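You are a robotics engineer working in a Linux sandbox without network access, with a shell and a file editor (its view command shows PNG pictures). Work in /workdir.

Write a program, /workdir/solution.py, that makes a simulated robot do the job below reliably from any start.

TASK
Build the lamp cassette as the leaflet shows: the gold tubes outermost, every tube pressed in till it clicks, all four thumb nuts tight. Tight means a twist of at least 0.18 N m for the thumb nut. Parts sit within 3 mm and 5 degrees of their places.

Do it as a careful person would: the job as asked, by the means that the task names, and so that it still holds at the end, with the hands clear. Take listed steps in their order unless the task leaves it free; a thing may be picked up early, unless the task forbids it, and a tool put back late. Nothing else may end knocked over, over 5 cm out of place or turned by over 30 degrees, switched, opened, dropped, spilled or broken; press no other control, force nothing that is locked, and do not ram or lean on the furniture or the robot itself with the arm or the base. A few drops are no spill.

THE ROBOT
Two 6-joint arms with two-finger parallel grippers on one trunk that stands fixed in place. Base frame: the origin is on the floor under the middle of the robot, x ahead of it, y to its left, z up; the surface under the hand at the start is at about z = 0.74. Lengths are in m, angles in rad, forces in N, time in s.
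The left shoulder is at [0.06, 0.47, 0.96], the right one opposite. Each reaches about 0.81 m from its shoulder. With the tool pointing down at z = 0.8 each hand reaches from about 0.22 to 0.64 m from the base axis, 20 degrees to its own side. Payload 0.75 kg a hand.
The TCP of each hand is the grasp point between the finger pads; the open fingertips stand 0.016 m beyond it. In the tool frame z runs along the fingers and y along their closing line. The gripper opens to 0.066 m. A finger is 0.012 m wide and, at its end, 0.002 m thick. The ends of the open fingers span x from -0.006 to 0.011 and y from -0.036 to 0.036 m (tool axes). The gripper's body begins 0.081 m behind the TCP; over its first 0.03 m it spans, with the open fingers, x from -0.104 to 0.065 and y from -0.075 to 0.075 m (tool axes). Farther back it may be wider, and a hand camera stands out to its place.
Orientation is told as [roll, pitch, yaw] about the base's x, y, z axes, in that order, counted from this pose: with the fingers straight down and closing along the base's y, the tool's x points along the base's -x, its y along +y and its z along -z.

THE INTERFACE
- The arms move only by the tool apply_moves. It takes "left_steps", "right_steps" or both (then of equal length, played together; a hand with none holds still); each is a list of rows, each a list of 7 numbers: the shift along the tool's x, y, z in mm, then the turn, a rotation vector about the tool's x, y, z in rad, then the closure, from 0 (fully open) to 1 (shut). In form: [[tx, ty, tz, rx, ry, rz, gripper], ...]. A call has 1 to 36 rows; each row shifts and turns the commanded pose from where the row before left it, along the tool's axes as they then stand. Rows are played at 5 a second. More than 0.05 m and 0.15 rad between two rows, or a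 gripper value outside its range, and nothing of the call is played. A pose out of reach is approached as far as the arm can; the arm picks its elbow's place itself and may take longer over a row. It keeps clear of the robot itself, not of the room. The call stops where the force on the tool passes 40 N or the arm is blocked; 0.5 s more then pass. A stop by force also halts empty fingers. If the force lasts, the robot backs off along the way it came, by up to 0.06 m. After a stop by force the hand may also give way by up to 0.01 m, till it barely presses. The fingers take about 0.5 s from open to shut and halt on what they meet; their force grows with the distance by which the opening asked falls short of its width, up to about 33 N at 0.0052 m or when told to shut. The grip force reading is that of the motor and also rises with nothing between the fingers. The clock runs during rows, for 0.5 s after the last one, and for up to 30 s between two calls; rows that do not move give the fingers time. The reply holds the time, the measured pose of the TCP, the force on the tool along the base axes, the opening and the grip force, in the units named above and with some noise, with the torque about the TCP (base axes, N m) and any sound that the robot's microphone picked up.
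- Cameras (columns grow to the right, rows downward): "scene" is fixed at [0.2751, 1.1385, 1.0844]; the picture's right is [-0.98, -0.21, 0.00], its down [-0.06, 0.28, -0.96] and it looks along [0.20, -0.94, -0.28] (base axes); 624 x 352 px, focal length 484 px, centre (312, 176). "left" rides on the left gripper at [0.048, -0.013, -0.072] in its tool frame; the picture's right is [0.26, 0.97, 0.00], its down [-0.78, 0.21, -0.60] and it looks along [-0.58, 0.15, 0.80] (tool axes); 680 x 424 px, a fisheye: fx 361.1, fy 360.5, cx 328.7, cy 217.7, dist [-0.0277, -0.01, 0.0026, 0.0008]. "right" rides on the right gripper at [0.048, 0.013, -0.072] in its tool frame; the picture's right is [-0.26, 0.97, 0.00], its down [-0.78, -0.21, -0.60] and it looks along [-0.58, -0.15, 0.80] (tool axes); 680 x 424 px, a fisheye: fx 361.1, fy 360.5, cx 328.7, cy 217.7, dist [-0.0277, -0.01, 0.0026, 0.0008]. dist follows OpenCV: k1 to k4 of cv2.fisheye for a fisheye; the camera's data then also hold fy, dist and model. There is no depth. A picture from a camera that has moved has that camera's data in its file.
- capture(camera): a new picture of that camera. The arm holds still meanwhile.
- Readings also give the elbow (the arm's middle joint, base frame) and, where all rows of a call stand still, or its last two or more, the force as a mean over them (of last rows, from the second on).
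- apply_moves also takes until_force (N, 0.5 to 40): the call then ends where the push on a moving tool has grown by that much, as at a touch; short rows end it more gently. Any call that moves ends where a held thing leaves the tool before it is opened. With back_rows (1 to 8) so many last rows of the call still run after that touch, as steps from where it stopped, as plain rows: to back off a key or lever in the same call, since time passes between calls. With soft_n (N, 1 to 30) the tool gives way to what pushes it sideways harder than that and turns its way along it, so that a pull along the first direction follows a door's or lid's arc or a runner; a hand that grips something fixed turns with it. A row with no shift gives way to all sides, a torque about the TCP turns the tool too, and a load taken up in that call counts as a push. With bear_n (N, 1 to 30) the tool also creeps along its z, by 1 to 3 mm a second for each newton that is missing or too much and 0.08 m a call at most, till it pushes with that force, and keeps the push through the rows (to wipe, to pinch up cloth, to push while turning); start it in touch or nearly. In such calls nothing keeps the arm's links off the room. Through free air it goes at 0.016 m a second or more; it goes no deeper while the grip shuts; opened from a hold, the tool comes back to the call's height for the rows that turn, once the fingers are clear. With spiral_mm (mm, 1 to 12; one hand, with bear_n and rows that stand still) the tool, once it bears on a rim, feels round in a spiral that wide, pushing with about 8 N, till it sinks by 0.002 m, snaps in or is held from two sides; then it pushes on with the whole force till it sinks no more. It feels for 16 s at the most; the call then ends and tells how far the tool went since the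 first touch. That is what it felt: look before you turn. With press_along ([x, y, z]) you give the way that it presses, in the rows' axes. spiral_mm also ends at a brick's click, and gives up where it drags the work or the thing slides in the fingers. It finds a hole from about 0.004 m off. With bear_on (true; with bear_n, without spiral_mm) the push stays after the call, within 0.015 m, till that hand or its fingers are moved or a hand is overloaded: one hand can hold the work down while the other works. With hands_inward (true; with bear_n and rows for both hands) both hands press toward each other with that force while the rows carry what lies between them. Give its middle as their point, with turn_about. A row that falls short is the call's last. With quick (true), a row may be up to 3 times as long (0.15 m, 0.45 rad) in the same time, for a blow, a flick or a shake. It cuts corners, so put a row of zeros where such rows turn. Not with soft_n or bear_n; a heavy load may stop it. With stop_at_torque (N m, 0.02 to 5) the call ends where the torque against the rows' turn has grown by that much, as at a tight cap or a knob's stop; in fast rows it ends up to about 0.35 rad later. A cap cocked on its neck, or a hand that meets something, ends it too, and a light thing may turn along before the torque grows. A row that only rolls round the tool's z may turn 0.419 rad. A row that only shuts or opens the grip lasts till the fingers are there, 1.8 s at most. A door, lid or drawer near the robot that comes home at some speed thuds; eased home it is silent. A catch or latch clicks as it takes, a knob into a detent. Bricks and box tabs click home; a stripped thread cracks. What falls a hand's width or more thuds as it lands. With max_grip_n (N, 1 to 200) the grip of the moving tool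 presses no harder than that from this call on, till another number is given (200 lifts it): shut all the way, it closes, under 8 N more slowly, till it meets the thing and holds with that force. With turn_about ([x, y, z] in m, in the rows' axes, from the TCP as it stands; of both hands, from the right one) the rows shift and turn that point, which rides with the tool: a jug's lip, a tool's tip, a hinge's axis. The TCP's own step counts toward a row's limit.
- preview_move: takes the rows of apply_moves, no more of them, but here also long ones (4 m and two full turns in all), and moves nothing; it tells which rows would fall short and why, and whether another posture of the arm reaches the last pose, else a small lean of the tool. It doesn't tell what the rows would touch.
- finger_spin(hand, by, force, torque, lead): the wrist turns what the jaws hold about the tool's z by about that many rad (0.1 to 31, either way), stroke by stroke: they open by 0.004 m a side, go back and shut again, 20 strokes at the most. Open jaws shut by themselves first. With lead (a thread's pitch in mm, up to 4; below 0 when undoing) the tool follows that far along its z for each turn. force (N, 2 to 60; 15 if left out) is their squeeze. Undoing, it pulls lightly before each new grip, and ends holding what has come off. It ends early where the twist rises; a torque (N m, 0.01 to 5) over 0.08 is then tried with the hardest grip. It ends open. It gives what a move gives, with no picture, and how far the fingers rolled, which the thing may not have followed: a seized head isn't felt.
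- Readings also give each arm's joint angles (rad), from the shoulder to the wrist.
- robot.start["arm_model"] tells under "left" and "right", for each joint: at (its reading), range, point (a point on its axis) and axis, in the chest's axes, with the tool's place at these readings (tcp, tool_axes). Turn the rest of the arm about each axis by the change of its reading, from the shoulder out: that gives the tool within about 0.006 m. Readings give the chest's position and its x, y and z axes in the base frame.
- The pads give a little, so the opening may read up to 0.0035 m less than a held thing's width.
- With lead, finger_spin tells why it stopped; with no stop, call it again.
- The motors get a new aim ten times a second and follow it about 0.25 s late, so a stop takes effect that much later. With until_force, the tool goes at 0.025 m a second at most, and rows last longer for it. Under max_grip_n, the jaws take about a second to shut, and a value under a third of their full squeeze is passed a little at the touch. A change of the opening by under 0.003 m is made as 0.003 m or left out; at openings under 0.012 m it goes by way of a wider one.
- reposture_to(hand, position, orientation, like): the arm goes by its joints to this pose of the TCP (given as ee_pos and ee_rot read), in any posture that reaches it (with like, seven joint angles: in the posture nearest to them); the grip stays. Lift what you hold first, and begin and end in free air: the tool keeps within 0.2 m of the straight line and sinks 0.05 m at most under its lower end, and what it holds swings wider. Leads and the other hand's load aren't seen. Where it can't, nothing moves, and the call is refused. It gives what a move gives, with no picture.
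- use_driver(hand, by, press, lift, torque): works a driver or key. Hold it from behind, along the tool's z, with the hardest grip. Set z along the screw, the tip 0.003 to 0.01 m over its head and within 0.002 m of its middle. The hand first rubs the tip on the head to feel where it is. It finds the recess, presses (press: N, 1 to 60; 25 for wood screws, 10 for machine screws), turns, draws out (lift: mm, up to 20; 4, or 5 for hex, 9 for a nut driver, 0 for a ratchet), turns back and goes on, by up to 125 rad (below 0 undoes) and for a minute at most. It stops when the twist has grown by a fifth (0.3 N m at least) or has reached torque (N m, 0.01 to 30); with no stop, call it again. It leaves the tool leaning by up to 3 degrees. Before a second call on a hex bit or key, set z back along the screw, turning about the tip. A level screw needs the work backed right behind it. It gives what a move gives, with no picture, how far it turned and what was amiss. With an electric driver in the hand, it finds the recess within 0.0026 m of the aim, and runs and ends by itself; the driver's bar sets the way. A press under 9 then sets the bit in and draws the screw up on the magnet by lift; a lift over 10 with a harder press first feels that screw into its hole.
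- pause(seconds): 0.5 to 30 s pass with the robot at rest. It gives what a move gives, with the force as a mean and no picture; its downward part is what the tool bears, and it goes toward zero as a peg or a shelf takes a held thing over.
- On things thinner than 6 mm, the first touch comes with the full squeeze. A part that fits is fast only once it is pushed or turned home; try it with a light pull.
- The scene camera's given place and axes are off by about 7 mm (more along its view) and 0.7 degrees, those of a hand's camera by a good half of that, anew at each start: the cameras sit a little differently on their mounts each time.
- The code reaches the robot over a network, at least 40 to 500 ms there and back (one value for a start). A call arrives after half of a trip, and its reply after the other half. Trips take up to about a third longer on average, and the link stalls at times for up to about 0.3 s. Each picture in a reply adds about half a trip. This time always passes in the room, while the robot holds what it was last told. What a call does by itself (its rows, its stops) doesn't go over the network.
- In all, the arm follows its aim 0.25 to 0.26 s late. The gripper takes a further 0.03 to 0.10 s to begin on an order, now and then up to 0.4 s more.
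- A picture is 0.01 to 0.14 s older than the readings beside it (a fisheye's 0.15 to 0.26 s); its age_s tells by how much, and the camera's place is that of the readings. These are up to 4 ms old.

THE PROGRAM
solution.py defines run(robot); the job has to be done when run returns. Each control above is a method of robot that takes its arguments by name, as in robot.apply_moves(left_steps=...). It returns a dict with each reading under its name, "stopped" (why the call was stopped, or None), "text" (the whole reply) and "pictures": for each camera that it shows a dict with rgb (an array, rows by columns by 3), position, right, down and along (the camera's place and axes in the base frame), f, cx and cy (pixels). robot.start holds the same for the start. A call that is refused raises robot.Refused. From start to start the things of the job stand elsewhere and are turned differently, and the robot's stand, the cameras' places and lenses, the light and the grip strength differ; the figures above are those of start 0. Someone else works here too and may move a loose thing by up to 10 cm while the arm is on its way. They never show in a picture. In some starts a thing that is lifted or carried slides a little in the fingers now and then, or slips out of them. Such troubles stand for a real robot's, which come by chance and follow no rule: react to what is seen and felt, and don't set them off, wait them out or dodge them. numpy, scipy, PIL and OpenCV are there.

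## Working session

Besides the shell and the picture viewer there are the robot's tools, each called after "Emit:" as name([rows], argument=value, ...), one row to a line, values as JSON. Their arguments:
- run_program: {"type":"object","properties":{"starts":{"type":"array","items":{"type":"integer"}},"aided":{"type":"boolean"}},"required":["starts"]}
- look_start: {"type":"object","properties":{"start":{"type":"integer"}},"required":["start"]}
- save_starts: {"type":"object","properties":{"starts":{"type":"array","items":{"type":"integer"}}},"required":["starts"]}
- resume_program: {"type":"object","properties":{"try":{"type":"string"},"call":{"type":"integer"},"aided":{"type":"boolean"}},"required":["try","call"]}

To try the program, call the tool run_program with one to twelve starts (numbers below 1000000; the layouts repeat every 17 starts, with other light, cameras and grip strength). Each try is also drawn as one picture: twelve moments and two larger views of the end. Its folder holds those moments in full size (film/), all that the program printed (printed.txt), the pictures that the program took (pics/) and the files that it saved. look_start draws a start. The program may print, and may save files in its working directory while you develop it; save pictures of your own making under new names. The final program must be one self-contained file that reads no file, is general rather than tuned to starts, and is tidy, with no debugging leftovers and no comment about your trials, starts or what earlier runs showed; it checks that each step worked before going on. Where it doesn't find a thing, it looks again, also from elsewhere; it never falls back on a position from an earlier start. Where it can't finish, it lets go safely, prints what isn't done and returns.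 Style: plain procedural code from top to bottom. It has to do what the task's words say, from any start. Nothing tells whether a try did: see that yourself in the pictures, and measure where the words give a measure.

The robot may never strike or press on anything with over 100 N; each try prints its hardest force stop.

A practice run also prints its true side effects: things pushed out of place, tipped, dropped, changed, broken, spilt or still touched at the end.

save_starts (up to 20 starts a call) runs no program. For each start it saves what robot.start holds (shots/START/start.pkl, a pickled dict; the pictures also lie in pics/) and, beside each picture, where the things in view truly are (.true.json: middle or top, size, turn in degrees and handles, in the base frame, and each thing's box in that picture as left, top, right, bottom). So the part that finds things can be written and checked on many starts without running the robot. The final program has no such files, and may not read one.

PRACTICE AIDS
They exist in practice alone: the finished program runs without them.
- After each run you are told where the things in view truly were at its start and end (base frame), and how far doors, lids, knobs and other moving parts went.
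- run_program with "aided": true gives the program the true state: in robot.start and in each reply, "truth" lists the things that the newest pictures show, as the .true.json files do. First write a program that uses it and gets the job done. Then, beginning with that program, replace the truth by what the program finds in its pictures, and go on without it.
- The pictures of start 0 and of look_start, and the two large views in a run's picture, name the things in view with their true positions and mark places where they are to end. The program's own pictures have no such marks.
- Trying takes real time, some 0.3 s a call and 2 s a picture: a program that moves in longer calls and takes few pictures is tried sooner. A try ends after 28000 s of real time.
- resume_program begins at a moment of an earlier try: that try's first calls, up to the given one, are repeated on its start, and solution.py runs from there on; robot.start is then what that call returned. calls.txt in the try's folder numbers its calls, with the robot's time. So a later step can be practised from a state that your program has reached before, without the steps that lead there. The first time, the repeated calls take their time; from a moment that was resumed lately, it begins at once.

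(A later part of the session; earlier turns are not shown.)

Emit:
run_program(starts=[117], aided=true)

```text
start 117: the program ran to its end; ended at 61 s after 216 calls; force stops 0; side effects: none; picture: runs/041_start117/film.png
truly, at the start (base frame, m): cassette housing middle [0.325, 0.153, 0.771], turned 179.0 degrees; wire guard middle [0.407, -0.073, 0.753], turned 84.0 degrees; end cover middle [0.426, 0.629, 0.75], turned -66.0 degrees; end cover middle [0.363, -0.325, 0.75], turned -157.0 degrees; gold quartz tube middle [0.33, 0.402, 0.761], turned -84.0 degrees; ruby quartz tube middle [0.297, 0.398, 0.761], turned -84.0 degrees; ruby quartz tube middle [0.364, 0.406, 0.761], turned -84.0 degrees; ruby quartz tube middle [0.466, 0.417, 0.761], turned -84.0 degrees; ruby quartz tube middle [0.398, 0.409, 0.761], turned -84.0 degrees; gold quartz tube middle [0.432, 0.413, 0.761], turned -84.0 degrees; thumb nut middle [0.21, 0.402, 0.749], turned -114.0 degrees; thumb nut middle [0.23, 0.479, 0.749], turned -161.0 degrees; thumb nut middle [0.51, 0.266, 0.749], turned -135.0 degrees; thumb nut middle [0.203, 0.315, 0.749], turned 39.0 degrees; lamp cradle middle [0.383, 0.408, 0.749], turned -84.0 degrees; cassette leaflet middle [0.662, 0.065, 0.873], turned -95.0 degrees
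truly, at the end (base frame, m): cassette housing middle [0.325, 0.153, 0.771], turned 179.0 degrees; wire guard middle [0.407, -0.073, 0.753], turned 84.0 degrees; end cover middle [0.426, 0.629, 0.75], turned -66.0 degrees; end cover middle [0.363, -0.325, 0.75], turned -157.0 degrees; gold quartz tube middle [0.33, 0.402, 0.761], turned -84.0 degrees; ruby quartz tube middle [0.297, 0.398, 0.761], turned -84.0 degrees; ruby quartz tube middle [0.364, 0.406, 0.761], turned -84.0 degrees; ruby quartz tube middle [0.466, 0.417, 0.761], turned -84.0 degrees; ruby quartz tube middle [0.398, 0.409, 0.761], turned -84.0 degrees; gold quartz tube middle [0.432, 0.413, 0.761], turned -84.0 degrees; thumb nut middle [0.21, 0.402, 0.749], turned -114.0 degrees; thumb nut middle [0.23, 0.479, 0.749], turned -161.0 degrees; thumb nut middle [0.51, 0.266, 0.749], turned -135.0 degrees; thumb nut middle [0.203, 0.315, 0.749], turned 39.0 degrees; lamp cradle middle [0.383, 0.408, 0.749], turned -84.0 degrees; cassette leaflet middle [0.662, 0.065, 0.873], turned -95.0 degrees
0.76 0.0 -25 [nan nan nan nan nan nan]
0.76 0.0 0 [nan nan nan nan nan nan]
0.76 0.0 25 [nan nan nan nan nan nan]
0.76 0.15 -25 [270. 246. 214. 178. 214. 246.]
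0.76 0.15 0 [234. 242. 230. 226. 230. 242.]
0.76 0.15 25 [214. 246. 258. 262. 258. 246.]
0.76 0.25 -25 [270. 246. 214. 178. 214. 246.]
0.76 0.25 0 [234. 242. 230. 226. 230. 242.]
0.76 0.25 25 [214. 246.  nan 262. 258. 246.]
0.76 0.32 -25 [270. 246. 214. 178. 214. 246.]
0.76 0.32 0 [234. 242. 230. 226. 230. 242.]
0.76 0.32 25 [214. 246.  nan 262. 258. 246.]
0.76 0.4 -25 [270. 246. 214. 178. 214. 246.]
0.76 0.4 0 [234. 242. 230. 226. 230. 242.]
0.76 0.4 25 [214. 246. 258.  nan 258. 246.]
0.76 0.48 -25 [270. 246. 214. 182. 214. 246.]
0.76 0.48 0 [246. 242. 230. 226. 230. 242.]
0.76 0.48 25 [214. 246. 258.  nan 258. 246.]
0.84 0.0 -25 [nan nan nan nan nan nan]
0.84 0.0 0 [nan nan nan nan nan nan]
0.84 0.0 25 [nan nan nan nan nan nan]
0.84 0.15 -25 [198. 206. 206. 186. 206. 206.]
0.84 0.15 0 [198. 206. 202. 178. 202. 206.]
0.84 0.15 25 [202. 210. 202. 178. 202. 210.]
0.84 0.25 -25 [198. 206. 206. 186. 206. 206.]
0.84 0.25 0 [198. 206. 202. 178. 202. 206.]
0.84 0.25 25 [202. 210. 202. 178. 206. 210.]
0.84 0.32 -25 [198. 206. 206. 186. 206. 206.]
0.84 0.32 0 [198. 206. 202. 178. 202. 206.]
0.84 0.32 25 [202. 210. 206. 178. 206. 210.]
0.84 0.4 -25 [226. 210. 206. 186. 206. 222.]
0.84 0.4 0 [210. 210. 202. 182. 210. 210.]
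0.84 0.4 25 [202. 218. 230. 214. 226. 210.]
0.84 0.48 -25 [246. 222. 206. 186. 206. 218.]
0.84 0.48 0 [214. 218. 214. 190. 218. 218.]
0.84 0.48 25 [202. 218. 230. 246. 234. 218.]
left hand would fall short: row 15, 16, 17, 18, 19, 20, 21, 22, 23, 24, 25, 26, 27, 28, 29, 30, 31, 32, 33, 34, 35 (row 15: the arm would meet the robot's body; short by 0.006 m and 0.0 rad; no clear posture reaches the last pose from here)
   <0> finger 0.88 [0. 0. 0.] | finger 0.88 [0. 0. 0.] | finger 0.88 [0. 0. 0.] | finger 0.88 [0. 0. 0.] | finger 0.88 [0. 0. 0.] | finger 0.88 [0. 0. 0.] | finger 0.88 [0. 0. 0.] | finger 0.95 [0. 0. 0.] | finger 0.95 [0. 0. 0.] | finger 0.95 [0. 0. 0.] | finger 0.95 [0. 0. 0.] | finger 0.95 [0. 0. 0.] | finger 0.95 [0. 0. 0.] | finger 0.95 [0. 0. 0.]
calls 217 pictures 1 real 89 cpu 2
```

```bash
cd /workdir && ls && wc -l src/*.py && cat src/a_base.py src/b_shapes.py src/c_state.py
```

```text
__pycache__
build.sh
d
dev
lay.py
pics
runs
shots
solution.py
src
src_bak1
src_bak2
start0
v
x
   69 src/a_base.py
  132 src/b_shapes.py
  215 src/c_state.py
  219 src/d_vision.py
  195 src/e_search.py
  214 src/f_motion.py
   90 src/g_survey.py
  141 src/h_plan.py
  305 src/i_handle.py
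   25 src/y_parts.py
  140 src/z_job.py
 1745 total
"""Builds the lamp cassette: six tubes, the wire guard, two end covers and four thumb nuts.

The parts are known as small solid models. Their edges are fitted to the hand cameras' pictures, and one
Kalman filter keeps the poses of the parts together with the errors of both arms and their cameras.
"""
import cv2
import numpy as np
from scipy.spatial.transform import Rotation

MM = 0.001
DEG = np.pi / 180
TABLE = 0.74
HANDS = ("left", "right")
UP = np.array([0.0, 0.0, 1.0])
DOWN = np.diag([-1.0, 1.0, -1.0])


# ---------------------------------------------------------------- geometry

def first(entry):
    return entry[0]


def turn(vector):
    return cv2.Rodrigues(np.asarray(vector, float))[0]


def turn_of(matrix):
    return Rotation.from_matrix(matrix[:3, :3]).as_rotvec()


def rot_y(angle):
    return turn([0, angle, 0])


def rot_z(angle):
    return turn([0, 0, angle])


def frame(place=(0, 0, 0), axes=None):
    pose = np.eye(4)
    pose[:3, 3] = place
    if axes is not None:
        pose[:3, :3] = axes
    return pose


def inverse(pose):
    return frame(-pose[:3, :3].T @ pose[:3, 3], pose[:3, :3].T)


def carry(pose, points):
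    return np.asarray(points, float) @ pose[:3, :3].T + pose[:3, 3]


def unit(vectors):
    return vectors / (np.linalg.norm(vectors, axis=-1, keepdims=True) + 1e-12)


def heading(pose):
    return np.arctan2(pose[1, 0], pose[0, 0])


def twists(pose):
    """World twists (velocity at the origin, spin) of small shifts and turns along a pose's own axes."""
    axes = pose[:3, :3]
    return np.block([[axes, np.cross(pose[:3, 3], axes.T).T], [np.zeros((3, 3)), axes]])


# ---------------------------------------------------------------- models of the parts (mm)

COLOURS = dict(table=(86, 108, 123), grey=(84, 85, 87), rail=(140, 134, 122), mirror=(175, 173, 170),
               brass=(122, 92, 40), steel=(186, 187, 189), stud=(135, 132, 130), wood=(110, 84, 54), white=(208, 202, 188),
               ruby=(138, 42, 37), gold=(130, 88, 16), tube=(135, 65, 27), yellow=(185, 140, 27), black=(48, 48, 48),
               hole=(68, 66, 60), bore=(50, 32, 12), finger=(28, 28, 28))
METALS = ("brass", "steel", "stud", "gold", "tube")
PITCH = 34.0
TUBE_IN_CRADLE = 20.7
TUBE_IN_CLIPS = 28.2
GUARD_SEAT = 38.9
COVER_SEAT = 46.1
PLATE = 1.5
STUD_X, STUD_Y, STUD_HEIGHT = 110.0, 80.0, 17.4
HOLE_X = 12.1
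FINGERTIP = 15.0


def solid(bottom, top, colour, smooth=False):
    """A convex body between two polygons; the edges along a smooth one show only as its outline."""
    bottom, top = np.array(bottom, float) * MM, np.array(top, float) * MM
    corners = np.vstack([bottom, top])
    centre = corners.mean(0)
    count = len(bottom)
    end = np.cross(bottom[1] - bottom[0], bottom[2] - bottom[1])
    normals = unit(np.vstack([np.cross(np.roll(bottom, -1, 0) - bottom, top - bottom), end, end]))
    anchors = np.vstack([bottom, bottom[0], top[0]])
    normals *= np.sign(((anchors - centre) * normals).sum(1))[:, None]
    edges = []
    for i in range(count):
        j = (i + 1) % count
        edges += [(bottom[i], bottom[j], normals[i], normals[count], False),
                  (top[i], top[j], normals[i], normals[count + 1], False),
                  (bottom[i], top[i], normals[i - 1], normals[i], smooth)]
    return dict(normals=normals, levels=(anchors * normals).sum(1), edges=edges, colour=colour, centre=centre,
                corners=corners, radius=np.linalg.norm(corners - centre, axis=1).max())


def rectangle(x0, x1, y0, y1, z):
    return [(x0, y0, z), (x1, y0, z), (x1, y1, z), (x0, y1, z)]


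def box(x0, x1, y0, y1, z0, z1, colour):
    return solid(rectangle(x0, x1, y0, y1, z0), rectangle(x0, x1, y0, y1, z1), colour)


def rod(start, end, radius, colour, sides=16):
    across = np.linalg.svd([np.subtract(end, start)])[2][1:]
    angles = np.arange(sides) * 2 * np.pi / sides
    ring = np.c_[np.cos(angles), np.sin(angles)] @ across * radius * (1 + 3.3 / sides ** 2)
    return solid(ring + start, ring + end, colour, smooth=True)


def shape(solids):
    """Solids with points along their edges: place, way, the two faces, smooth, solid's number, length."""
    rows = []
    for number, body in enumerate(solids):
        for start, end, face_a, face_b, smooth in body["edges"]:
            length = np.linalg.norm(end - start)
            count = int(np.ceil(length / (1.5 * MM)))
            rest = np.r_[(end - start) / length, face_a, face_b, smooth, number, length / count]
            rows.append(np.c_[start + np.outer((np.arange(count) + 0.5) / count, end - start), np.tile(rest, (count, 1))])
    rows = np.vstack(rows)
    return dict(solids=solids, point=rows[:, :3], way=rows[:, 3:6], faces=(rows[:, 6:9], rows[:, 9:12]),
                smooth=rows[:, 12] > 0, number=rows[:, 13].astype(int), length=rows[:, 14],
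                lot=np.arange(len(rows)) * 0.618034 % 1, centres=np.array([b["centre"] for b in solids]),
                radii=np.array([b["radius"] for b in solids]), low=rows[:, :3].min(0), high=rows[:, :3].max(0))


def housing_shape():
    solids = [box(-97, 97, -109, 109, 0, 7, "mirror")]
    for a in (-1, 1):
        solids += [box(a * 97, a * 125, -117.2, 117.2, 0, COVER_SEAT, "grey"),
                   box(-97, 97, a * 109, a * 117.2, 0, GUARD_SEAT, "grey"),
                   box(-68, 68, a * 114, a * 117.2, GUARD_SEAT, 47.2, "grey"),
                   box(a * 74, a * 97, -109, 109, 7, 19.8, "rail")]
        for b in (-1, 1):
            solids.append(box(a * 79.5, a * 97, b * 109, b * 117.2, GUARD_SEAT, 44.3, "grey"))
            for y in (np.arange(6) - 2.5) * PITCH:
                solids.append(box(a * 78.9, a * 91.4, y + b * 8.8, y + b * 11.4, 19.8, 31, "brass"))
    return shape(solids)


def studs_shape():
    """The two studs of one end, in the frame of the cover that goes onto them."""
    return shape([rod((HOLE_X, a * STUD_Y, 0), (HOLE_X, a * STUD_Y, STUD_HEIGHT), 2.4, "stud") for a in (-1, 1)])


def cradle_shape():
    solids = [box(-96.5, 96.5, -104, 104, 0, 8, "wood")]
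    for a in (-1, 1):
        for y in (np.arange(7) - 3) * PITCH:
            solids.append(box(a * 75, a * 92.2, max(y - 8.9, -104), min(y + 8.9, 104), 8, 19.2, "wood"))
    return shape(solids)


def tube_shape(colour):
    caps = [rod((a * 73, 0, 0), (a * 95, 0, 0), 7.9, "white") for a in (-1, 1)]
    return shape([rod((-73, 0, 0), (73, 0, 0), 5.7, colour)] + caps)


def guard_shape():
    solids = [box(-68.4, 68.4, -5.7, 5.7, 2.5, 3, "steel"), box(-19.3, 19.3, -5.5, 5.5, 3, 25, "black")]
    for a in (-1, 1):
        solids += [box(a * 68.4, a * 78.1, -112, 112, 2.5, 3, "steel"),
                   box(-68.4, 68.4, a * 104.3, a * 112, 2.5, 3, "steel")]
    for x in (np.arange(7) - 3) * 17.0:
        solids.append(rod((x, -104.3, 2), (x, 104.3, 2), 1.0, "steel", 8))
    return shape(solids)


def cover_shape():
    holes = [rod((HOLE_X, a * STUD_Y, PLATE - 0.1), (HOLE_X, a * STUD_Y, PLATE + 0.05), 2.9, "hole") for a in (-1, 1)]
    arcs = [(7.25 + (6.35 if angle < 1.6 else -6.35) + 2 * np.cos(angle), 17.2 + 2 * np.sin(angle))
            for angle in np.r_[0:90:4j, 92:180:4j] * DEG]
    crown = solid([(x, -25.2, z) for x, z in arcs], [(x, 25.2, z) for x, z in arcs], "yellow", smooth=True)
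    return shape([box(-27.3, 27.3, -111.7, 111.7, 0, PLATE, "yellow"), box(-1.1, 15.6, -25.7, 25.7, PLATE, 17.2, "yellow"), crown] + holes)


def nut_shape():
    return shape([rod((0, 0, 7.5), (0, 0, 18), 12.6, "black", 24), rod((0, 0, 0), (0, 0, 7.5), 7, "brass"),
                  rod((0, 0, 17.9), (0, 0, 18.05), 4.5, "brass"), rod((0, 0, 17.9), (0, 0, 18.1), 3.1, "bore")])


def finger_shape(side):
    """A finger with its pad at y = 0: the tapering end, and a hull round the rest."""
    sections = [(-1.9, 8.1, 0, 1.1, FINGERTIP), (-11.6, 14.8, 2.8, 13.9, -15), (-20.5, 21, 5.3, 25.5, -42),
                (-27.5, 29.5, 6.2, 34, -52), (-27.5, 29.5, 8.8, 36, -80)]
    rings = [rectangle(x0, x1, side * y0, side * y1, z) for x0, x1, y0, y1, z in sections]
    return shape([solid(lower, upper, "finger") for lower, upper in zip(rings, rings[1:])])


# ---------------------------------------------------------------- the arms and the filter

ARMS = {}
THINGS = []
FILTER = {}
JOINTS = [0, 1, 3, 4, 5, 6]


def new_states(sigmas):
    """Adds unknowns to the filter and returns their indices."""
    count = len(FILTER["x"])
    FILTER["x"] = np.r_[FILTER["x"], np.zeros(len(sigmas))]
    FILTER["P"] = np.pad(FILTER["P"], (0, len(sigmas)))
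    slot = np.arange(count, count + len(sigmas))
    FILTER["P"][slot, slot] = np.square(sigmas)
    return slot


def set_up_arm(start, hand):
    model, picture = start["arm_model"][hand], start["pictures"][hand]
    points, axes = np.array(model["point"]), np.array(model["axis"])
    mirror = np.sign(axes[0][2])
    signs = np.array([mirror, 1, 1, mirror, 1, mirror])
    upper = points[3] - points[1]
    tool = read_pose(start, hand)
    arm = dict(name=hand, signs=signs, limits=np.sort(np.array(model["range"])[JOINTS] * signs[:, None], axis=1),
               shoulder=points[1] + start["chest position"], upper=np.linalg.norm(upper),
               fore=np.linalg.norm(points[5] - points[3]), hand=np.linalg.norm(model["tcp"] - points[5]),
               kink=np.arctan2(upper @ np.cross(axes[1], [0, 0, 1]), upper[2]) - model["at"][1],
               mount=inverse(tool) @ camera_frame(picture), width=start[hand + "_grip_width"], grip=0.0, load=None,
               offset=new_states(np.array([2.5, 2, 2, 3.5, 3.5, 3.5]) * DEG), drift=new_states(DRIFT),
               sag=new_states([0.02] * 3), stand=new_states([3 * MM, 3 * MM, 2 * MM]),
               seat=new_states([2.5 * MM, 2.5 * MM, 3.5 * MM] + [0.4 * DEG] * 3), lens=new_states([5, 0.5, 4, 4, 0.008]))
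    arm["q"] = arm["seen from"] = joints_for(arm, tool)
    arm.update(lags=np.zeros((2, 6)), arrival=np.zeros(6))
    arm["aim"] = arm["q"]
    arm["fingers"] = [dict(name="finger", shape=finger_shape(side), side=side, parent=arm) for side in (-1, 1)]
    ARMS[hand] = arm


DRIFT = np.array([0.1, 0.1, 0.15, 0.25, 0.25, 0.25]) * DEG


def read_pose(reply, hand):
    return frame(reply[hand + "_ee_pos"], Rotation.from_euler("xyz", reply[hand + "_ee_rot"]).as_matrix() @ DOWN)


def camera_frame(picture):
    axes = np.array([picture["right"], picture["down"], picture["along"]]).T
    return frame(picture["position"], Rotation.from_matrix(axes).as_matrix())


def linkage(arm, q):
    """The tool's pose for these joint angles, with a point on each joint's axis and that axis."""
    waist = rot_z(q[0])
    fore = waist @ rot_y(q[1] + q[2])
    rolled = fore @ rot_z(q[3])
    axes = rolled @ rot_y(q[4]) @ rot_z(q[5])
    elbow = arm["shoulder"] + arm["upper"] * (waist @ rot_y(q[1] + arm["kink"]))[:, 2]
    wrist = elbow + arm["fore"] * fore[:, 2]
    return (frame(wrist + arm["hand"] * axes[:, 2], axes),
            np.array([arm["shoulder"], arm["shoulder"], elbow, wrist, wrist, wrist]),
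            np.array([waist[:, 2], waist[:, 1], waist[:, 1], fore[:, 2], rolled[:, 1], axes[:, 2]]))


def wrist_of(arm, tool):
    return tool[:3, 3] - arm["hand"] * tool[:3, 2] - arm["shoulder"]


def joints_for(arm, tool):
    wrist, a, b = wrist_of(arm, tool), arm["upper"], arm["fore"]
    span = min(np.linalg.norm(wrist), a + b - 1e-9)
    waist, slope = np.arctan2(wrist[1], wrist[0]), np.arctan2(np.hypot(*wrist[:2]), wrist[2])
    above = np.arccos((a * a + span * span - b * b) / (2 * a * span))
    below = np.arccos((b * b + span * span - a * a) / (2 * b * span))
    rest = (rot_z(waist) @ rot_y(slope + below)).T @ tool[:3, :3]
    return np.array([waist, slope - above - arm["kink"], above + below + arm["kink"], np.arctan2(rest[1, 2], rest[0, 2]),
                     np.arccos(np.clip(rest[2, 2], -1, 1)), np.arctan2(rest[2, 1], -rest[2, 0])])


def joint_errors(arm, q):
    """How the true joint angles differ from their readings: a matrix over the filter's state."""
    tool, points, axes = linkage(arm, q)
    errors = np.zeros((6, len(FILTER["x"])))
    errors[range(6), arm["offset"]] = errors[range(6), arm["drift"]] = 1
    errors[[1, 2, 4], arm["sag"]] = np.cross(axes, tool[:3, 3] - points)[[1, 2, 4], 2]
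    return errors


def fade_drift(arm):
    """The passing part of the arm's error is forgotten as the joints leave the posture of the last picture."""
    travel = np.abs(arm["q"] - arm["seen from"])
    keep = np.exp(-(travel + 0.3 * travel.max()) / 0.5)
    slot, P = arm["drift"], FILTER["P"]
    FILTER["x"][slot] *= keep
    P[slot] *= keep[:, None]
    P[:, slot] *= keep
    P[slot, slot] += DRIFT ** 2 * (1 - keep ** 2) + np.minimum(travel, 0.0006) ** 2
    arm["seen from"] = arm["q"]
    doubt(arm, 0.2 * min(travel.max(), 1))


def doubt(arm, degrees):
    FILTER["P"][arm["offset"], arm["offset"]] += (degrees * DEG) ** 2


def nudged(pose, slopes, slot):
    change = FILTER["x"][slot]
    pose = pose @ frame(change[:3], turn(change[3:]))
    slopes[:, slot] += twists(pose)
    return pose, slopes


def pose_and_slopes(thing):
    """The true pose of a thing or of an arm's tool, and its twist for each unknown of the filter."""
    x = FILTER["x"]
    if thing is None:
        return np.eye(4), np.zeros((6, len(x)))
    if "shoulder" in thing:
        errors = joint_errors(thing, thing["q"])
        tool, points, axes = linkage(thing, thing["q"] + errors @ x)
        slopes = np.vstack([np.cross(points, axes).T, axes.T]) @ errors
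        slopes[range(3), thing["stand"]] = 1
        return frame(x[thing["stand"]]) @ tool, slopes
    pose, slopes = pose_and_slopes(thing["parent"])
    if "side" in thing:
        return pose @ frame([0, thing["side"] * thing["parent"]["width"] / 2, 0]), slopes
    return nudged(pose @ thing["base"], slopes, thing["slot"])


def pose_of(thing):
    return pose_and_slopes(thing)[0]


def camera_and_slopes(arm):
    pose, slopes = pose_and_slopes(arm)
    return nudged(pose @ arm["mount"], slopes, arm["seat"])


def new_thing(name, model, level=0.0, period=np.pi):
    """A part; level is the height in mm of what shows of it from above, period the turn after which it looks the same."""
    thing = dict(name=name, shape=model, level=level * MM, period=period, parent=None, base=None, home=False,
                 slot=new_states([0.0] * 6))
    THINGS.append(thing)
    return thing


def named(*names):
    return [thing for thing in THINGS if thing["name"] in names]


def family(thing):
    return [thing] + [part for child in THINGS if child["parent"] is thing for part in family(child)]


def root_of(thing):
    return thing if thing["parent"] is None else root_of(thing["parent"])


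def the(name):
    return named(name)[0]


def seen_from(holder, thing):
    return inverse(pose_of(holder)) @ pose_of(thing)


def put(thing, parent, base, shift=(0, 0, 0), tilt=(0, 0, 0)):
    """Tells the filter anew where a thing is on its parent, and by how many mm and degrees that may be off."""
    slot = thing["slot"]
    thing.update(parent=parent, base=base)
    FILTER["x"][slot] = FILTER["P"][slot] = FILTER["P"][:, slot] = 0
    loosen(thing, shift, tilt)


def loosen(thing, shift, tilt, about=None):
    """A thing may have moved by so many mm and degrees, along its own axes or those of a given pose."""
    effect = np.diag(np.r_[np.multiply(shift, MM), np.multiply(tilt, DEG)])
    if about is not None:
        effect = np.linalg.solve(twists(pose_of(thing)), twists(about) @ effect)
    FILTER["P"][np.ix_(thing["slot"], thing["slot"])] += effect @ effect.T


def constrain(slopes, gaps, sigmas):
    """A Kalman update: quantities with these slopes are larger by the gaps than the filter has them."""
    P = FILTER["P"]
    gain = np.linalg.solve(slopes @ P @ slopes.T + np.diag(np.square(sigmas)), slopes @ P).T
    FILTER["x"] = FILTER["x"] + gain @ gaps
    P = P - gain @ slopes @ P
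    FILTER["P"] = (P + P.T) / 2


def point_slopes(slopes, point):
    return slopes[:3] + np.cross(slopes[3:].T, point).T


def forget(thing):
    thing["last seen"] = pose_of(thing)[:3, 3]
    put(thing, None, None)


def remember():
    return FILTER["x"].copy(), FILTER["P"].copy(), [(thing["parent"], thing["base"]) for thing in THINGS]


def recall(memory):
    FILTER.update(x=memory[0].copy(), P=memory[1].copy())
    for thing, (parent, base) in zip(THINGS, memory[2]):
        thing.update(parent=parent, base=base)


def is_known(thing):
    return thing is None or "slot" not in thing or (thing["base"] is not None and is_known(thing["parent"]))
```

```bash
cd /workdir && cat src/d_vision.py src/e_search.py
```

```text
# ---------------------------------------------------------------- pictures

TONES = np.array([[0.2, 0.2, 0.2], [0.7, -0.7, 0], [0.4, 0.4, -0.8]], np.float32)
RANDOM = np.random.default_rng(0)


def tones(rgb):
    """Log brightness and two log colour ratios: steps in these don't depend on exposure or colour cast."""
    return np.log(np.asarray(rgb, np.float32) + 10) @ TONES.T


def make_view(arm, picture):
    arm["q"] = joints_for(arm, camera_frame(picture) @ inverse(arm["mount"]))
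    fade_drift(arm)
    rgb = cv2.GaussianBlur(picture["rgb"].astype(np.float32), (0, 0), 0.8)
    return dict(arm=arm, q=arm["q"], rgb=rgb, size=np.array(rgb.shape[1::-1]), dist=np.array(picture["dist"]),
                focal=np.array([picture["f"], picture["fy"]]), centre=np.array([picture["cx"], picture["cy"]]))


def lens_of(view):
    zoom, stretch, dx, dy, bend = FILTER["x"][view["arm"]["lens"]]
    return view["focal"] + [zoom, zoom + stretch], view["centre"] + [dx, dy], view["dist"] + [bend, 0, 0, 0]


def bulge(angle, k):
    square = angle * angle
    return 1 + square * (k[0] + square * (k[1] + square * (k[2] + square * k[3])))


def pixels_of(view, points):
    """Pixels of points that are given in the camera's frame."""
    focal, centre, k = lens_of(view)
    off_axis = np.hypot(points[..., 0], points[..., 1]) + 1e-12
    angle = np.minimum(np.arctan2(off_axis, points[..., 2]), 1.5)
    return points[..., :2] * (angle * bulge(angle, k) / off_axis)[..., None] * focal + centre


def rays_of(view, pixels):
    focal, centre, k = lens_of(view)
    flat = (pixels - centre) / focal
    angle = radius = np.linalg.norm(flat, axis=-1)
    for _ in range(4):
        angle = radius / bulge(angle, k)
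    return np.concatenate([unit(flat) * np.sin(angle)[..., None], np.cos(angle)[..., None]], -1)


def in_picture(view, pixels, margin=3):
    inside = ((pixels > margin) & (pixels < view["size"] - 1 - margin)).all(-1)
    return inside & (np.linalg.norm(pixels - view["centre"], axis=-1) < 355)


def sample(image, pixels):
    pixels = pixels.astype(np.float32)
    return cv2.remap(image, pixels[..., 0], pixels[..., 1], cv2.INTER_LINEAR, borderMode=cv2.BORDER_REPLICATE)


def cast(eye, rays, things):
    """For each ray what it meets first: distance, expected colour and the solid's id (0 for the table)."""
    depth = np.where(rays[:, 2] < -1e-3, (TABLE - eye[2]) / np.minimum(rays[:, 2], -1e-3), 9.0) + 0.2 * MM
    colour = np.tile(np.float32(COLOURS["table"]), (len(rays), 1))
    owner = np.zeros(len(rays), np.int64)
    for thing in things:
        pose, model = pose_of(thing), thing["shape"]
        origin, ways = carry(inverse(pose), eye), rays @ pose[:3, :3]
        offsets = model["centres"] - origin
        room = (offsets ** 2).sum(1) - model["radii"] ** 2
        near = offsets @ ways.T > np.where(room > 0, np.sqrt(np.abs(room)), -9)[:, None]
        for body, chosen in zip(model["solids"], near):
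            chosen = np.flatnonzero(chosen)
            if len(chosen) == 0:
                continue
            slope = body["normals"] @ ways[chosen].T + 1e-12
            reach = (body["levels"] - body["normals"] @ origin)[:, None] / slope
            entry = np.where(slope < 0, reach, -9)
            front = entry.max(0)
            hit = (front < np.where(slope > 0, reach, 9).min(0)) & (front > 0) & (front < depth[chosen])
            upward = (body["normals"] @ pose[2, :3])[entry[:, hit].argmax(0)]
            chosen = chosen[hit]
            depth[chosen], owner[chosen] = front[hit], id(thing)
            paint = np.array(COLOURS[body["colour"]])
            shade = 1 if body["colour"] in METALS else 0.7 * np.sqrt(paint / paint.max())
            colour[chosen] = paint * shade ** (1 - np.abs(upward))[:, None]
    return depth, colour, owner


def scenery(view):
    return [thing for thing in THINGS if is_known(thing)] + view["arm"]["fingers"]


def expected_edges(view, things, spacing):
    """Points on the things' visible edges: pixel, normal, colour step across, and slopes of the pixel along
    the normal for a twist of the things and for the lens."""
    camera = camera_and_slopes(view["arm"])[0]
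    eye, to_camera = camera[:3, 3], inverse(camera)
    found = []
    for thing in things:
        pose, model = pose_of(thing), thing["shape"]
        sight = carry(inverse(pose), eye) - model["point"]
        front = [(sight * face).sum(1) > 0 for face in model["faces"]]
        seen = np.linalg.norm(np.cross(sight, model["way"]), axis=1) / (sight ** 2).sum(1) * view["focal"][0]
        keep = np.where(model["smooth"], front[0] ^ front[1], front[0] | front[1])
        keep &= (model["lot"] < seen * model["length"] / spacing) & (seen * np.linalg.norm(sight, axis=1) > 100)
        if "side" in thing:
            keep &= model["point"][:, 2] > -12 * MM
        found.append(np.c_[carry(pose, model["point"][keep]), model["way"][keep] @ pose[:3, :3].T, model["smooth"][keep]])
    found = np.vstack(found)
    pixels = pixels_of(view, carry(to_camera, found[:, :3]))
    keep = in_picture(view, pixels)
    points, ways, slack, pixels = found[keep, :3], found[keep, 3:6], 0.02 + 0.05 * found[keep, 6], pixels[keep]
    normals = unit(pixels_of(view, carry(to_camera, points + 1e-5 * ways)) - pixels)[:, ::-1] * [-1, 1]
    sides = np.stack([pixels + 0.9 * normals, pixels - 0.9 * normals])
    depth, colour, owner = cast(eye, rays_of(view, sides).reshape(-1, 3) @ camera[:3, :3].T, scenery(view))
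    distance = np.linalg.norm(points - eye, axis=1)
    behind = depth.reshape(2, -1) / distance - 1
    own = np.isin(owner, [id(thing) for thing in things]).reshape(2, -1)
    step = np.subtract(*tones(colour).reshape(2, -1, 3))
    keep = (own & (np.abs(behind) < slack)).any(0) & (behind > -1.5 * slack).all(0) & (np.linalg.norm(step, axis=1) > 0.06)
    if "side" not in things[0]:
        keep &= ~sample(finger_mask(view), pixels[None])[0].astype(bool) if len(pixels) else keep
    points, pixels, normals, step = points[keep], pixels[keep], normals[keep], step[keep]
    slope = np.stack([((pixels_of(view, carry(to_camera, points + 1e-6 * axis)) - pixels) * normals).sum(1) / 1e-6
                      for axis in np.eye(3)], 1)
    flat = (pixels - view["centre"]) / view["focal"]
    outward = (flat * normals).sum(1)
    lens = np.c_[outward, flat[:, 1] * normals[:, 1], normals, outward * (flat ** 2).sum(1) * view["focal"][0]]
    return pixels, normals, step, np.c_[slope, np.cross(points, slope), lens]


def outline_mask(view, things):
    """Where these things cover the picture, with a margin."""
    to_camera = inverse(camera_and_slopes(view["arm"])[0])
    mask = np.zeros(view["size"][::-1], np.uint8)
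    for thing in things:
        model = thing["shape"]
        pixels = pixels_of(view, carry(to_camera @ pose_of(thing), model["point"])).astype(np.int32)
        for number in range(len(model["solids"])):
            cv2.fillConvexPoly(mask, cv2.convexHull(pixels[model["number"] == number]), 1)
    return cv2.dilate(mask, np.ones((9, 9), np.uint8))


def finger_mask(view):
    if "fingers" not in view:
        view["fingers"] = outline_mask(view, view["arm"]["fingers"])
    return view["fingers"]


def edge_candidates(view, pixels, normals, step, reach):
    """The places along each normal where the picture has such a colour step, and how well (0 to 1)."""
    along = np.arange(-reach - 2, reach + 2.1)
    line = pixels[:, None] + along[None, :, None] * normals[:, None]
    across = normals[:, None, ::-1] * [-1.5, 1.5]
    profile = (sample(view["rgb"], line) + sample(view["rgb"], line + across) + sample(view["rgb"], line - across)) / 3
    level = cv2.GaussianBlur(profile, (13, 1), 4, borderType=cv2.BORDER_REPLICATE)[:, 1:-1] + 10
    change = ((profile[:, 2:] - profile[:, :-2]) / level) @ TONES.T
    size = np.linalg.norm(step, axis=1, keepdims=True)
    match = (change * (step / size)[:, None]).sum(2)
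    astray = np.linalg.norm((change - match[..., None] * (step / size)[:, None]) * [0.4, 1, 1], axis=2)
    before, middle, after = match[:, :-2], match[:, 1:-1], match[:, 2:]
    score = np.clip((middle - 0.6 * astray[:, 1:-1] - 0.015) / np.minimum(0.25 * size, 0.15), 0, 1)
    score *= (middle >= before) & (middle > after)
    place = along[2:-2] + np.clip(0.5 * (after - before) / np.maximum(2 * middle - before - after, 1e-6), -0.5, 0.5)
    best = np.argsort(-score - 0.1 * score * middle, axis=1)[:, :2 + int(reach) // 6]
    return np.take_along_axis(place, best, 1).astype(np.float32), np.take_along_axis(score, best, 1).astype(np.float32)


def agreement(place, score, shifts, sigma):
    return score * np.exp(-0.5 * ((place - shifts[..., None]) / sigma) ** 2)


def best_guess(place, score, worth, slopes, spread, sigma):
    """Searches the likely changes of pose and lens for the one under which most edges agree."""
    values, vectors = np.linalg.eigh(spread)
    root = vectors * np.sqrt(np.maximum(values, 0))
    effect = (slopes @ root).astype(np.float32)
    best = np.zeros((1, len(root)))
    for scale in (1.0, 1.0, 0.6, 0.4, 0.25, 0.15):
        tries = np.vstack([best, best[RANDOM.integers(len(best), size=250)] + scale * RANDOM.normal(size=(250, len(root)))])
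        merit = agreement(place, score, tries.astype(np.float32) @ effect.T, max(1.5, 0.4 * scale * sigma)).max(2) @ worth
        best = tries[np.argsort(0.001 * (tries ** 2).sum(1) - merit / worth.sum())[:5]]
    return root @ best[0]


def fit(view, things, spacing=4):
    """Moves the filter so that the things, as one body, meet their edges in the picture.
    Returns the share of the expected edges that were found, or None where too little is in view."""
    arm, start, P = view["arm"], FILTER["x"].copy(), FILTER["P"]
    for stage in range(5):
        pixels, normals, step, slopes = expected_edges(view, things, spacing)
        if len(pixels) < 20:
            FILTER["x"] = start
            return None
        link = np.vstack([pose_and_slopes(things[0])[1] - camera_and_slopes(arm)[1], np.eye(len(start))[arm["lens"]]])
        spread = link @ P @ link.T
        worth = np.minimum(np.linalg.norm(step, axis=1) / 0.4, 1)
        if stage == 0:
            sigma = float(np.clip(np.sqrt(((slopes @ spread) * slopes).sum(1).mean()), 1.5, 18))
        place, score = edge_candidates(view, pixels, normals, step, np.ceil(2.5 * sigma + 1))
        change, done = np.zeros(11), link @ (FILTER["x"] - start)
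        if stage == 0 and sigma > 2.5:
            few = slice(None, None, 1 + len(place) // 300)
            change = best_guess(place[few], score[few], worth[few], slopes[few], spread, sigma)
        for width in np.geomspace(max(0.35 * sigma, 1.2), max(0.15 * sigma, 0.8), 6):
            votes = agreement(place, score, slopes @ change, width)
            chosen = np.take_along_axis(place, votes.argmax(1)[:, None], 1)[:, 0]
            weight = worth * votes.max(1) / (votes.max(1) + 0.2)
            weight /= (3 + weight.sum() / 60) * max(width, 0.8) ** 2 * 0.6
            firmness = slopes.T @ (weight[:, None] * slopes)
            gain = np.linalg.inv(np.eye(11) + firmness @ spread)
            pull = gain @ (slopes.T @ (weight * chosen) + firmness @ done)
            change = spread @ pull - done
        FILTER["x"] = start + P @ link.T @ pull
        if sigma <= 2 and stage > 0 and np.abs(slopes @ change).max() < 1:
            break
        sigma = max(1.5, 0.4 * sigma)
    P = P - P @ link.T @ gain @ firmness @ link @ P
    FILTER["P"] = (P + P.T) / 2
    return float(np.minimum(2 * agreement(place, score, slopes @ change, 1.5).max(1), 1) @ worth / worth.sum())


# ---------------------------------------------------------------- finding the parts

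BENCH = np.array([[0.1, -0.8], [0.8, 1.0]])
MAP_CELL = 5 * MM
# The share of a thing's edges that has to be found to be sure of it, and to accept the best of several fits.
QUALITY = dict(housing=(0.67, 0.58), cradle=(0.72, 0.55), guard=(0.88, 0.68), cover=(0.88, 0.68), nut=(0.85, 0.65),
               ruby=(0.8, 0.62), gold=(0.8, 0.62))
SIGHTING = np.array([7 * MM, 7 * MM, 4 * DEG])


def bench_grid(cell, level=0.0):
    x, y = np.meshgrid(*[np.arange(low, high, cell) for low, high in BENCH.T], indexing="ij")
    return np.stack([x, y, np.full_like(x, TABLE + level)], -1)


def likeness(shades, colour):
    """How well tones agree with one of the known colours, from 0 to 1."""
    wanted = tones(COLOURS[colour])
    chroma = 0.05 + 0.2 * np.linalg.norm(wanted[1:])
    spread = np.float32([0.3 if colour in METALS + ("mirror",) else 0.17, chroma, chroma])
    return np.exp(-0.5 * (((shades - wanted) / spread) ** 2).sum(-1))


def top_view(view, grid, hidden=()):
    """The picture's tones laid onto a level grid, balanced so that the table has its own; and the cells it shows."""
    pixels = pixels_of(view, carry(inverse(camera_and_slopes(view["arm"])[0]), grid))
    shown = in_picture(view, pixels) & (sample(finger_mask(view) | outline_mask(view, hidden), pixels) == 0)
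    shades = tones(sample(view["rgb"], pixels))
    for power in (0.3, 1, 1):
        weight = likeness(shades[shown], "table") ** power
        shades -= weight @ (shades[shown] - tones(COLOURS["table"])) / (weight.sum() + 1e-6)
    return shades, shown


def bare_table(view):
    shades, shown = top_view(view, bench_grid(MAP_CELL))
    return shown & (likeness(shades, "table") > 0.3)


def portrait(thing, half, cell):
    """Where each colour shows when a thing and what it holds are seen from above, with a rim of table round them."""
    size, names = 2 * half + 1, list(COLOURS)
    canvas = np.full((4 * size, 4 * size), len(names), np.uint8)
    bodies = [(carry(place_on(thing, part), body["corners"]), body["colour"])
              for part in family(thing) for body in part["shape"]["solids"]]
    for corners, colour in sorted(bodies, key=lambda body: body[0][:, 2].max()):
        cv2.fillConvexPoly(canvas, cv2.convexHull(np.int32(corners[:, 1::-1] * 4 / cell + 2 * size)), names.index(colour))
    outside = canvas == len(names)
    distance = cv2.distanceTransform(outside.astype(np.uint8), cv2.DIST_L2, 3)
    canvas[(distance > 3) & (distance < 16)] = names.index("table")
    return {names[k]: cv2.resize(np.float32(canvas == k), (size, size), interpolation=cv2.INTER_AREA)
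            for k in np.unique(canvas) if k < len(names)}


def place_on(thing, part):
    return np.eye(4) if part is thing else place_on(thing, part["parent"]) @ part["base"]


def lying(thing, place, yaw, height=0.0):
    return frame([place[0], place[1], TABLE + height - thing["shape"]["low"][2]], rot_z(yaw))


def twins_of(thing):
    return [other for other in named(thing["name"]) if other is not thing and is_known(other)]


def sightings(view, thing, height):
    """The poses, on the table or so high above it, in which the thing is most like the picture; the best first."""
    radius = np.linalg.norm(thing["shape"]["high"][:2])
    cell = np.clip(radius / 33, 2 * MM, 5 * MM)
    half = int(radius / cell) + 4
    grid = bench_grid(cell, thing["level"] + height)
    shades, shown = top_view(view, grid, twins_of(thing))
    left, top, columns, rows = cv2.boundingRect(shown.astype(np.uint8))
    if columns == 0:
        return []
    window = np.s_[top:top + rows, left:left + columns]
    yaws = np.arange(0, np.pi if thing["period"] else 0.01, 5 * DEG)
    scores, total = np.zeros((len(yaws), rows, columns)), 0
    for colour, area in portrait(thing, half, cell).items():
        found = np.pad(likeness(shades[window], colour) * shown[window], half)
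        weight = 0 if colour == "table" and height else np.sqrt(area.sum())
        total += weight
        for score, yaw in zip(scores, yaws):
            turned = cv2.warpAffine(area, cv2.getRotationMatrix2D((half, half), yaw / DEG, 1), area.shape)
            score += weight * np.log(0.02 + cv2.matchTemplate(found, turned / turned.sum(), cv2.TM_CCORR))
    scores, poses = np.exp(scores / total), []
    while len(poses) < 8 and scores.max() > 0.27:
        k, i, j = np.unravel_index(scores.argmax(), scores.shape)
        for flip in (0, np.pi) if thing["period"] > np.pi else (0,):
            poses.append(lying(thing, grid[window][i, j], yaws[k] + flip, height))
        alike = np.cos(2 * (yaws - yaws[k])) > 0
        scores[alike, max(i - half // 2, 0):i + half // 2 + 1, max(j - half // 2, 0):j + half // 2 + 1] = 0
    return poses


def share_shown(view, thing, pose):
    points = carry(inverse(camera_and_slopes(view["arm"])[0]) @ pose, thing["shape"]["point"][::3])
    pixels = pixels_of(view, points)
    return (in_picture(view, pixels) & (sample(finger_mask(view), pixels[None])[0] == 0)).mean()


def adopt(view, thing, pose):
    """Takes a sighting in: as news about the arm where the filter's doubts explain it, else as a new place."""
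    propped = pose[2, 3] > lying(thing, (0, 0), 0)[2, 3] + 4 * MM
    rise, tilt = (8, 6) if propped else (0.2, 0.05)
    for anew in (not is_known(thing) or thing["parent"] is not None, True):
        if anew:
            put(thing, None, pose, (150, 150, rise), (tilt, tilt, 40 if thing["period"] else 0))
        known, slopes = pose_and_slopes(thing)
        slopes = slopes - camera_and_slopes(view["arm"])[1]
        slopes = np.vstack([point_slopes(slopes, known[:3, 3])[:2], slopes[5]])
        period = thing["period"] or 1e-9
        gaps = np.r_[(pose - known)[:2, 3], (heading(pose) - heading(known) + period / 2) % period - period / 2]
        spread = slopes @ FILTER["P"] @ slopes.T
        if spread[0, 0] + spread[1, 1] > (8 * MM) ** 2 and gaps @ np.linalg.solve(spread + np.diag(SIGHTING ** 2), gaps) < 12:
            return constrain(slopes, gaps, SIGHTING)
        pose = frame(pose[:3, 3], rot_z(heading(known) + gaps[2]))


def refit(view, things, least=0.5):
    """Fits things to a picture, and takes that back if too few of their edges are there."""
    memory = remember()
    if (fit(view, things) or 0) >= least:
        return True
    recall(memory)
    return False


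def fit_fingers(view, tries=1):
    """Tells the camera's seat on the hand from the fingers' outline; their dark hollows are evened out first."""
    floor = np.percentile(view["rgb"][finger_mask(view) > 0], 75, axis=0).astype(np.float32)
    evened, memory, found = dict(view, rgb=np.maximum(view["rgb"], floor)), remember(), []
    for _ in range(tries):
        found.append((fit(evened, view["arm"]["fingers"]) or 0, remember()))
        recall(memory)
    recall(max(found + [(0.6, memory)], key=first)[1])


def refit_or_moved(view, thing, shift, tilt, about=None):
    """Fits a thing where it should be; it is taken to have moved by about so much if that fits clearly better."""
    memory = remember()
    firm, kept = fit(view, [thing]) or 0, remember()
    recall(memory)
    loosen(thing, shift, tilt, about)
    moved = fit(view, [thing]) or 0
    if moved < max(firm + 0.08, 0.5):
        recall(kept if firm > 0.35 else memory)
    return max(firm, moved) > 0.5


def is_vacant(thing, pose):
    """No other thing of the same kind is known to lie there on the table."""
    return not any((np.abs(carry(inverse(pose_of(other)), pose[:3, 3])) < other["shape"]["high"] + 10 * MM)[:2].all()
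                   for other in twins_of(thing) if other["parent"] is None)


def locate(view, thing):
    """Finds a thing with what it holds in a picture: where it was last seen, near there, or anywhere on the table.
    A part that has gone missing may also lie on top of other things."""
    memory, (sure, least), found, poses = remember(), QUALITY[thing["name"]], [], []
    if is_known(thing):
        found.append((fit(view, family(thing)) or 0, remember()))
        if found[0][0] > sure:
            return True
        recall(memory)
        if found[0][0]:
            poses = [pose_of(thing) @ frame([x * MM, y * MM, 0]) for x in (0, -16, 16) for y in (0, -17, 17, -PITCH, PITCH)]
    for height in (0, 0.013, 0.028, 0.045) if "last seen" in thing and thing["name"] in GRIPS else (0,):
        poses += [pose for pose in sightings(view, thing, height)
                  if share_shown(view, thing, pose) > 0.75 and is_vacant(thing, pose)]
    for pose in poses:
        doubt(view["arm"], 0.5)
        adopt(view, thing, pose)
        found.append(((fit(view, family(thing)) or 0) - 0.04 - (pose[2, 3] - TABLE), remember()))
        recall(memory)
    quality, best = max(found, key=first, default=(0, None))
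    if quality > least:
        recall(best)
    return quality > least


def colour_of(view, tube):
    """The colour that shows where a tube's glass should be; gloss may make it paler."""
    pose, cell = pose_of(tube), 2 * MM
    shades, shown = top_view(view, bench_grid(cell, pose[2, 3] - TABLE))
    points = carry(pose, np.outer(np.linspace(-65, 65, 40), [MM, 0, 0]))[:, :2]
    cells = tuple(np.clip(np.int32((points - BENCH[0]) / cell + 0.5), 0, np.array(shown.shape) - 1).T)
    if shown[cells].sum() < 8:
        return None
    hue = np.median(shades[cells][shown[cells]], axis=0)[1:]
    return min((np.linalg.norm(hue - depth * tones(COLOURS[name])[1:]), name)
               for name in ("ruby", "gold", "wood") for depth in (0.5, 0.75, 1))[1]
```

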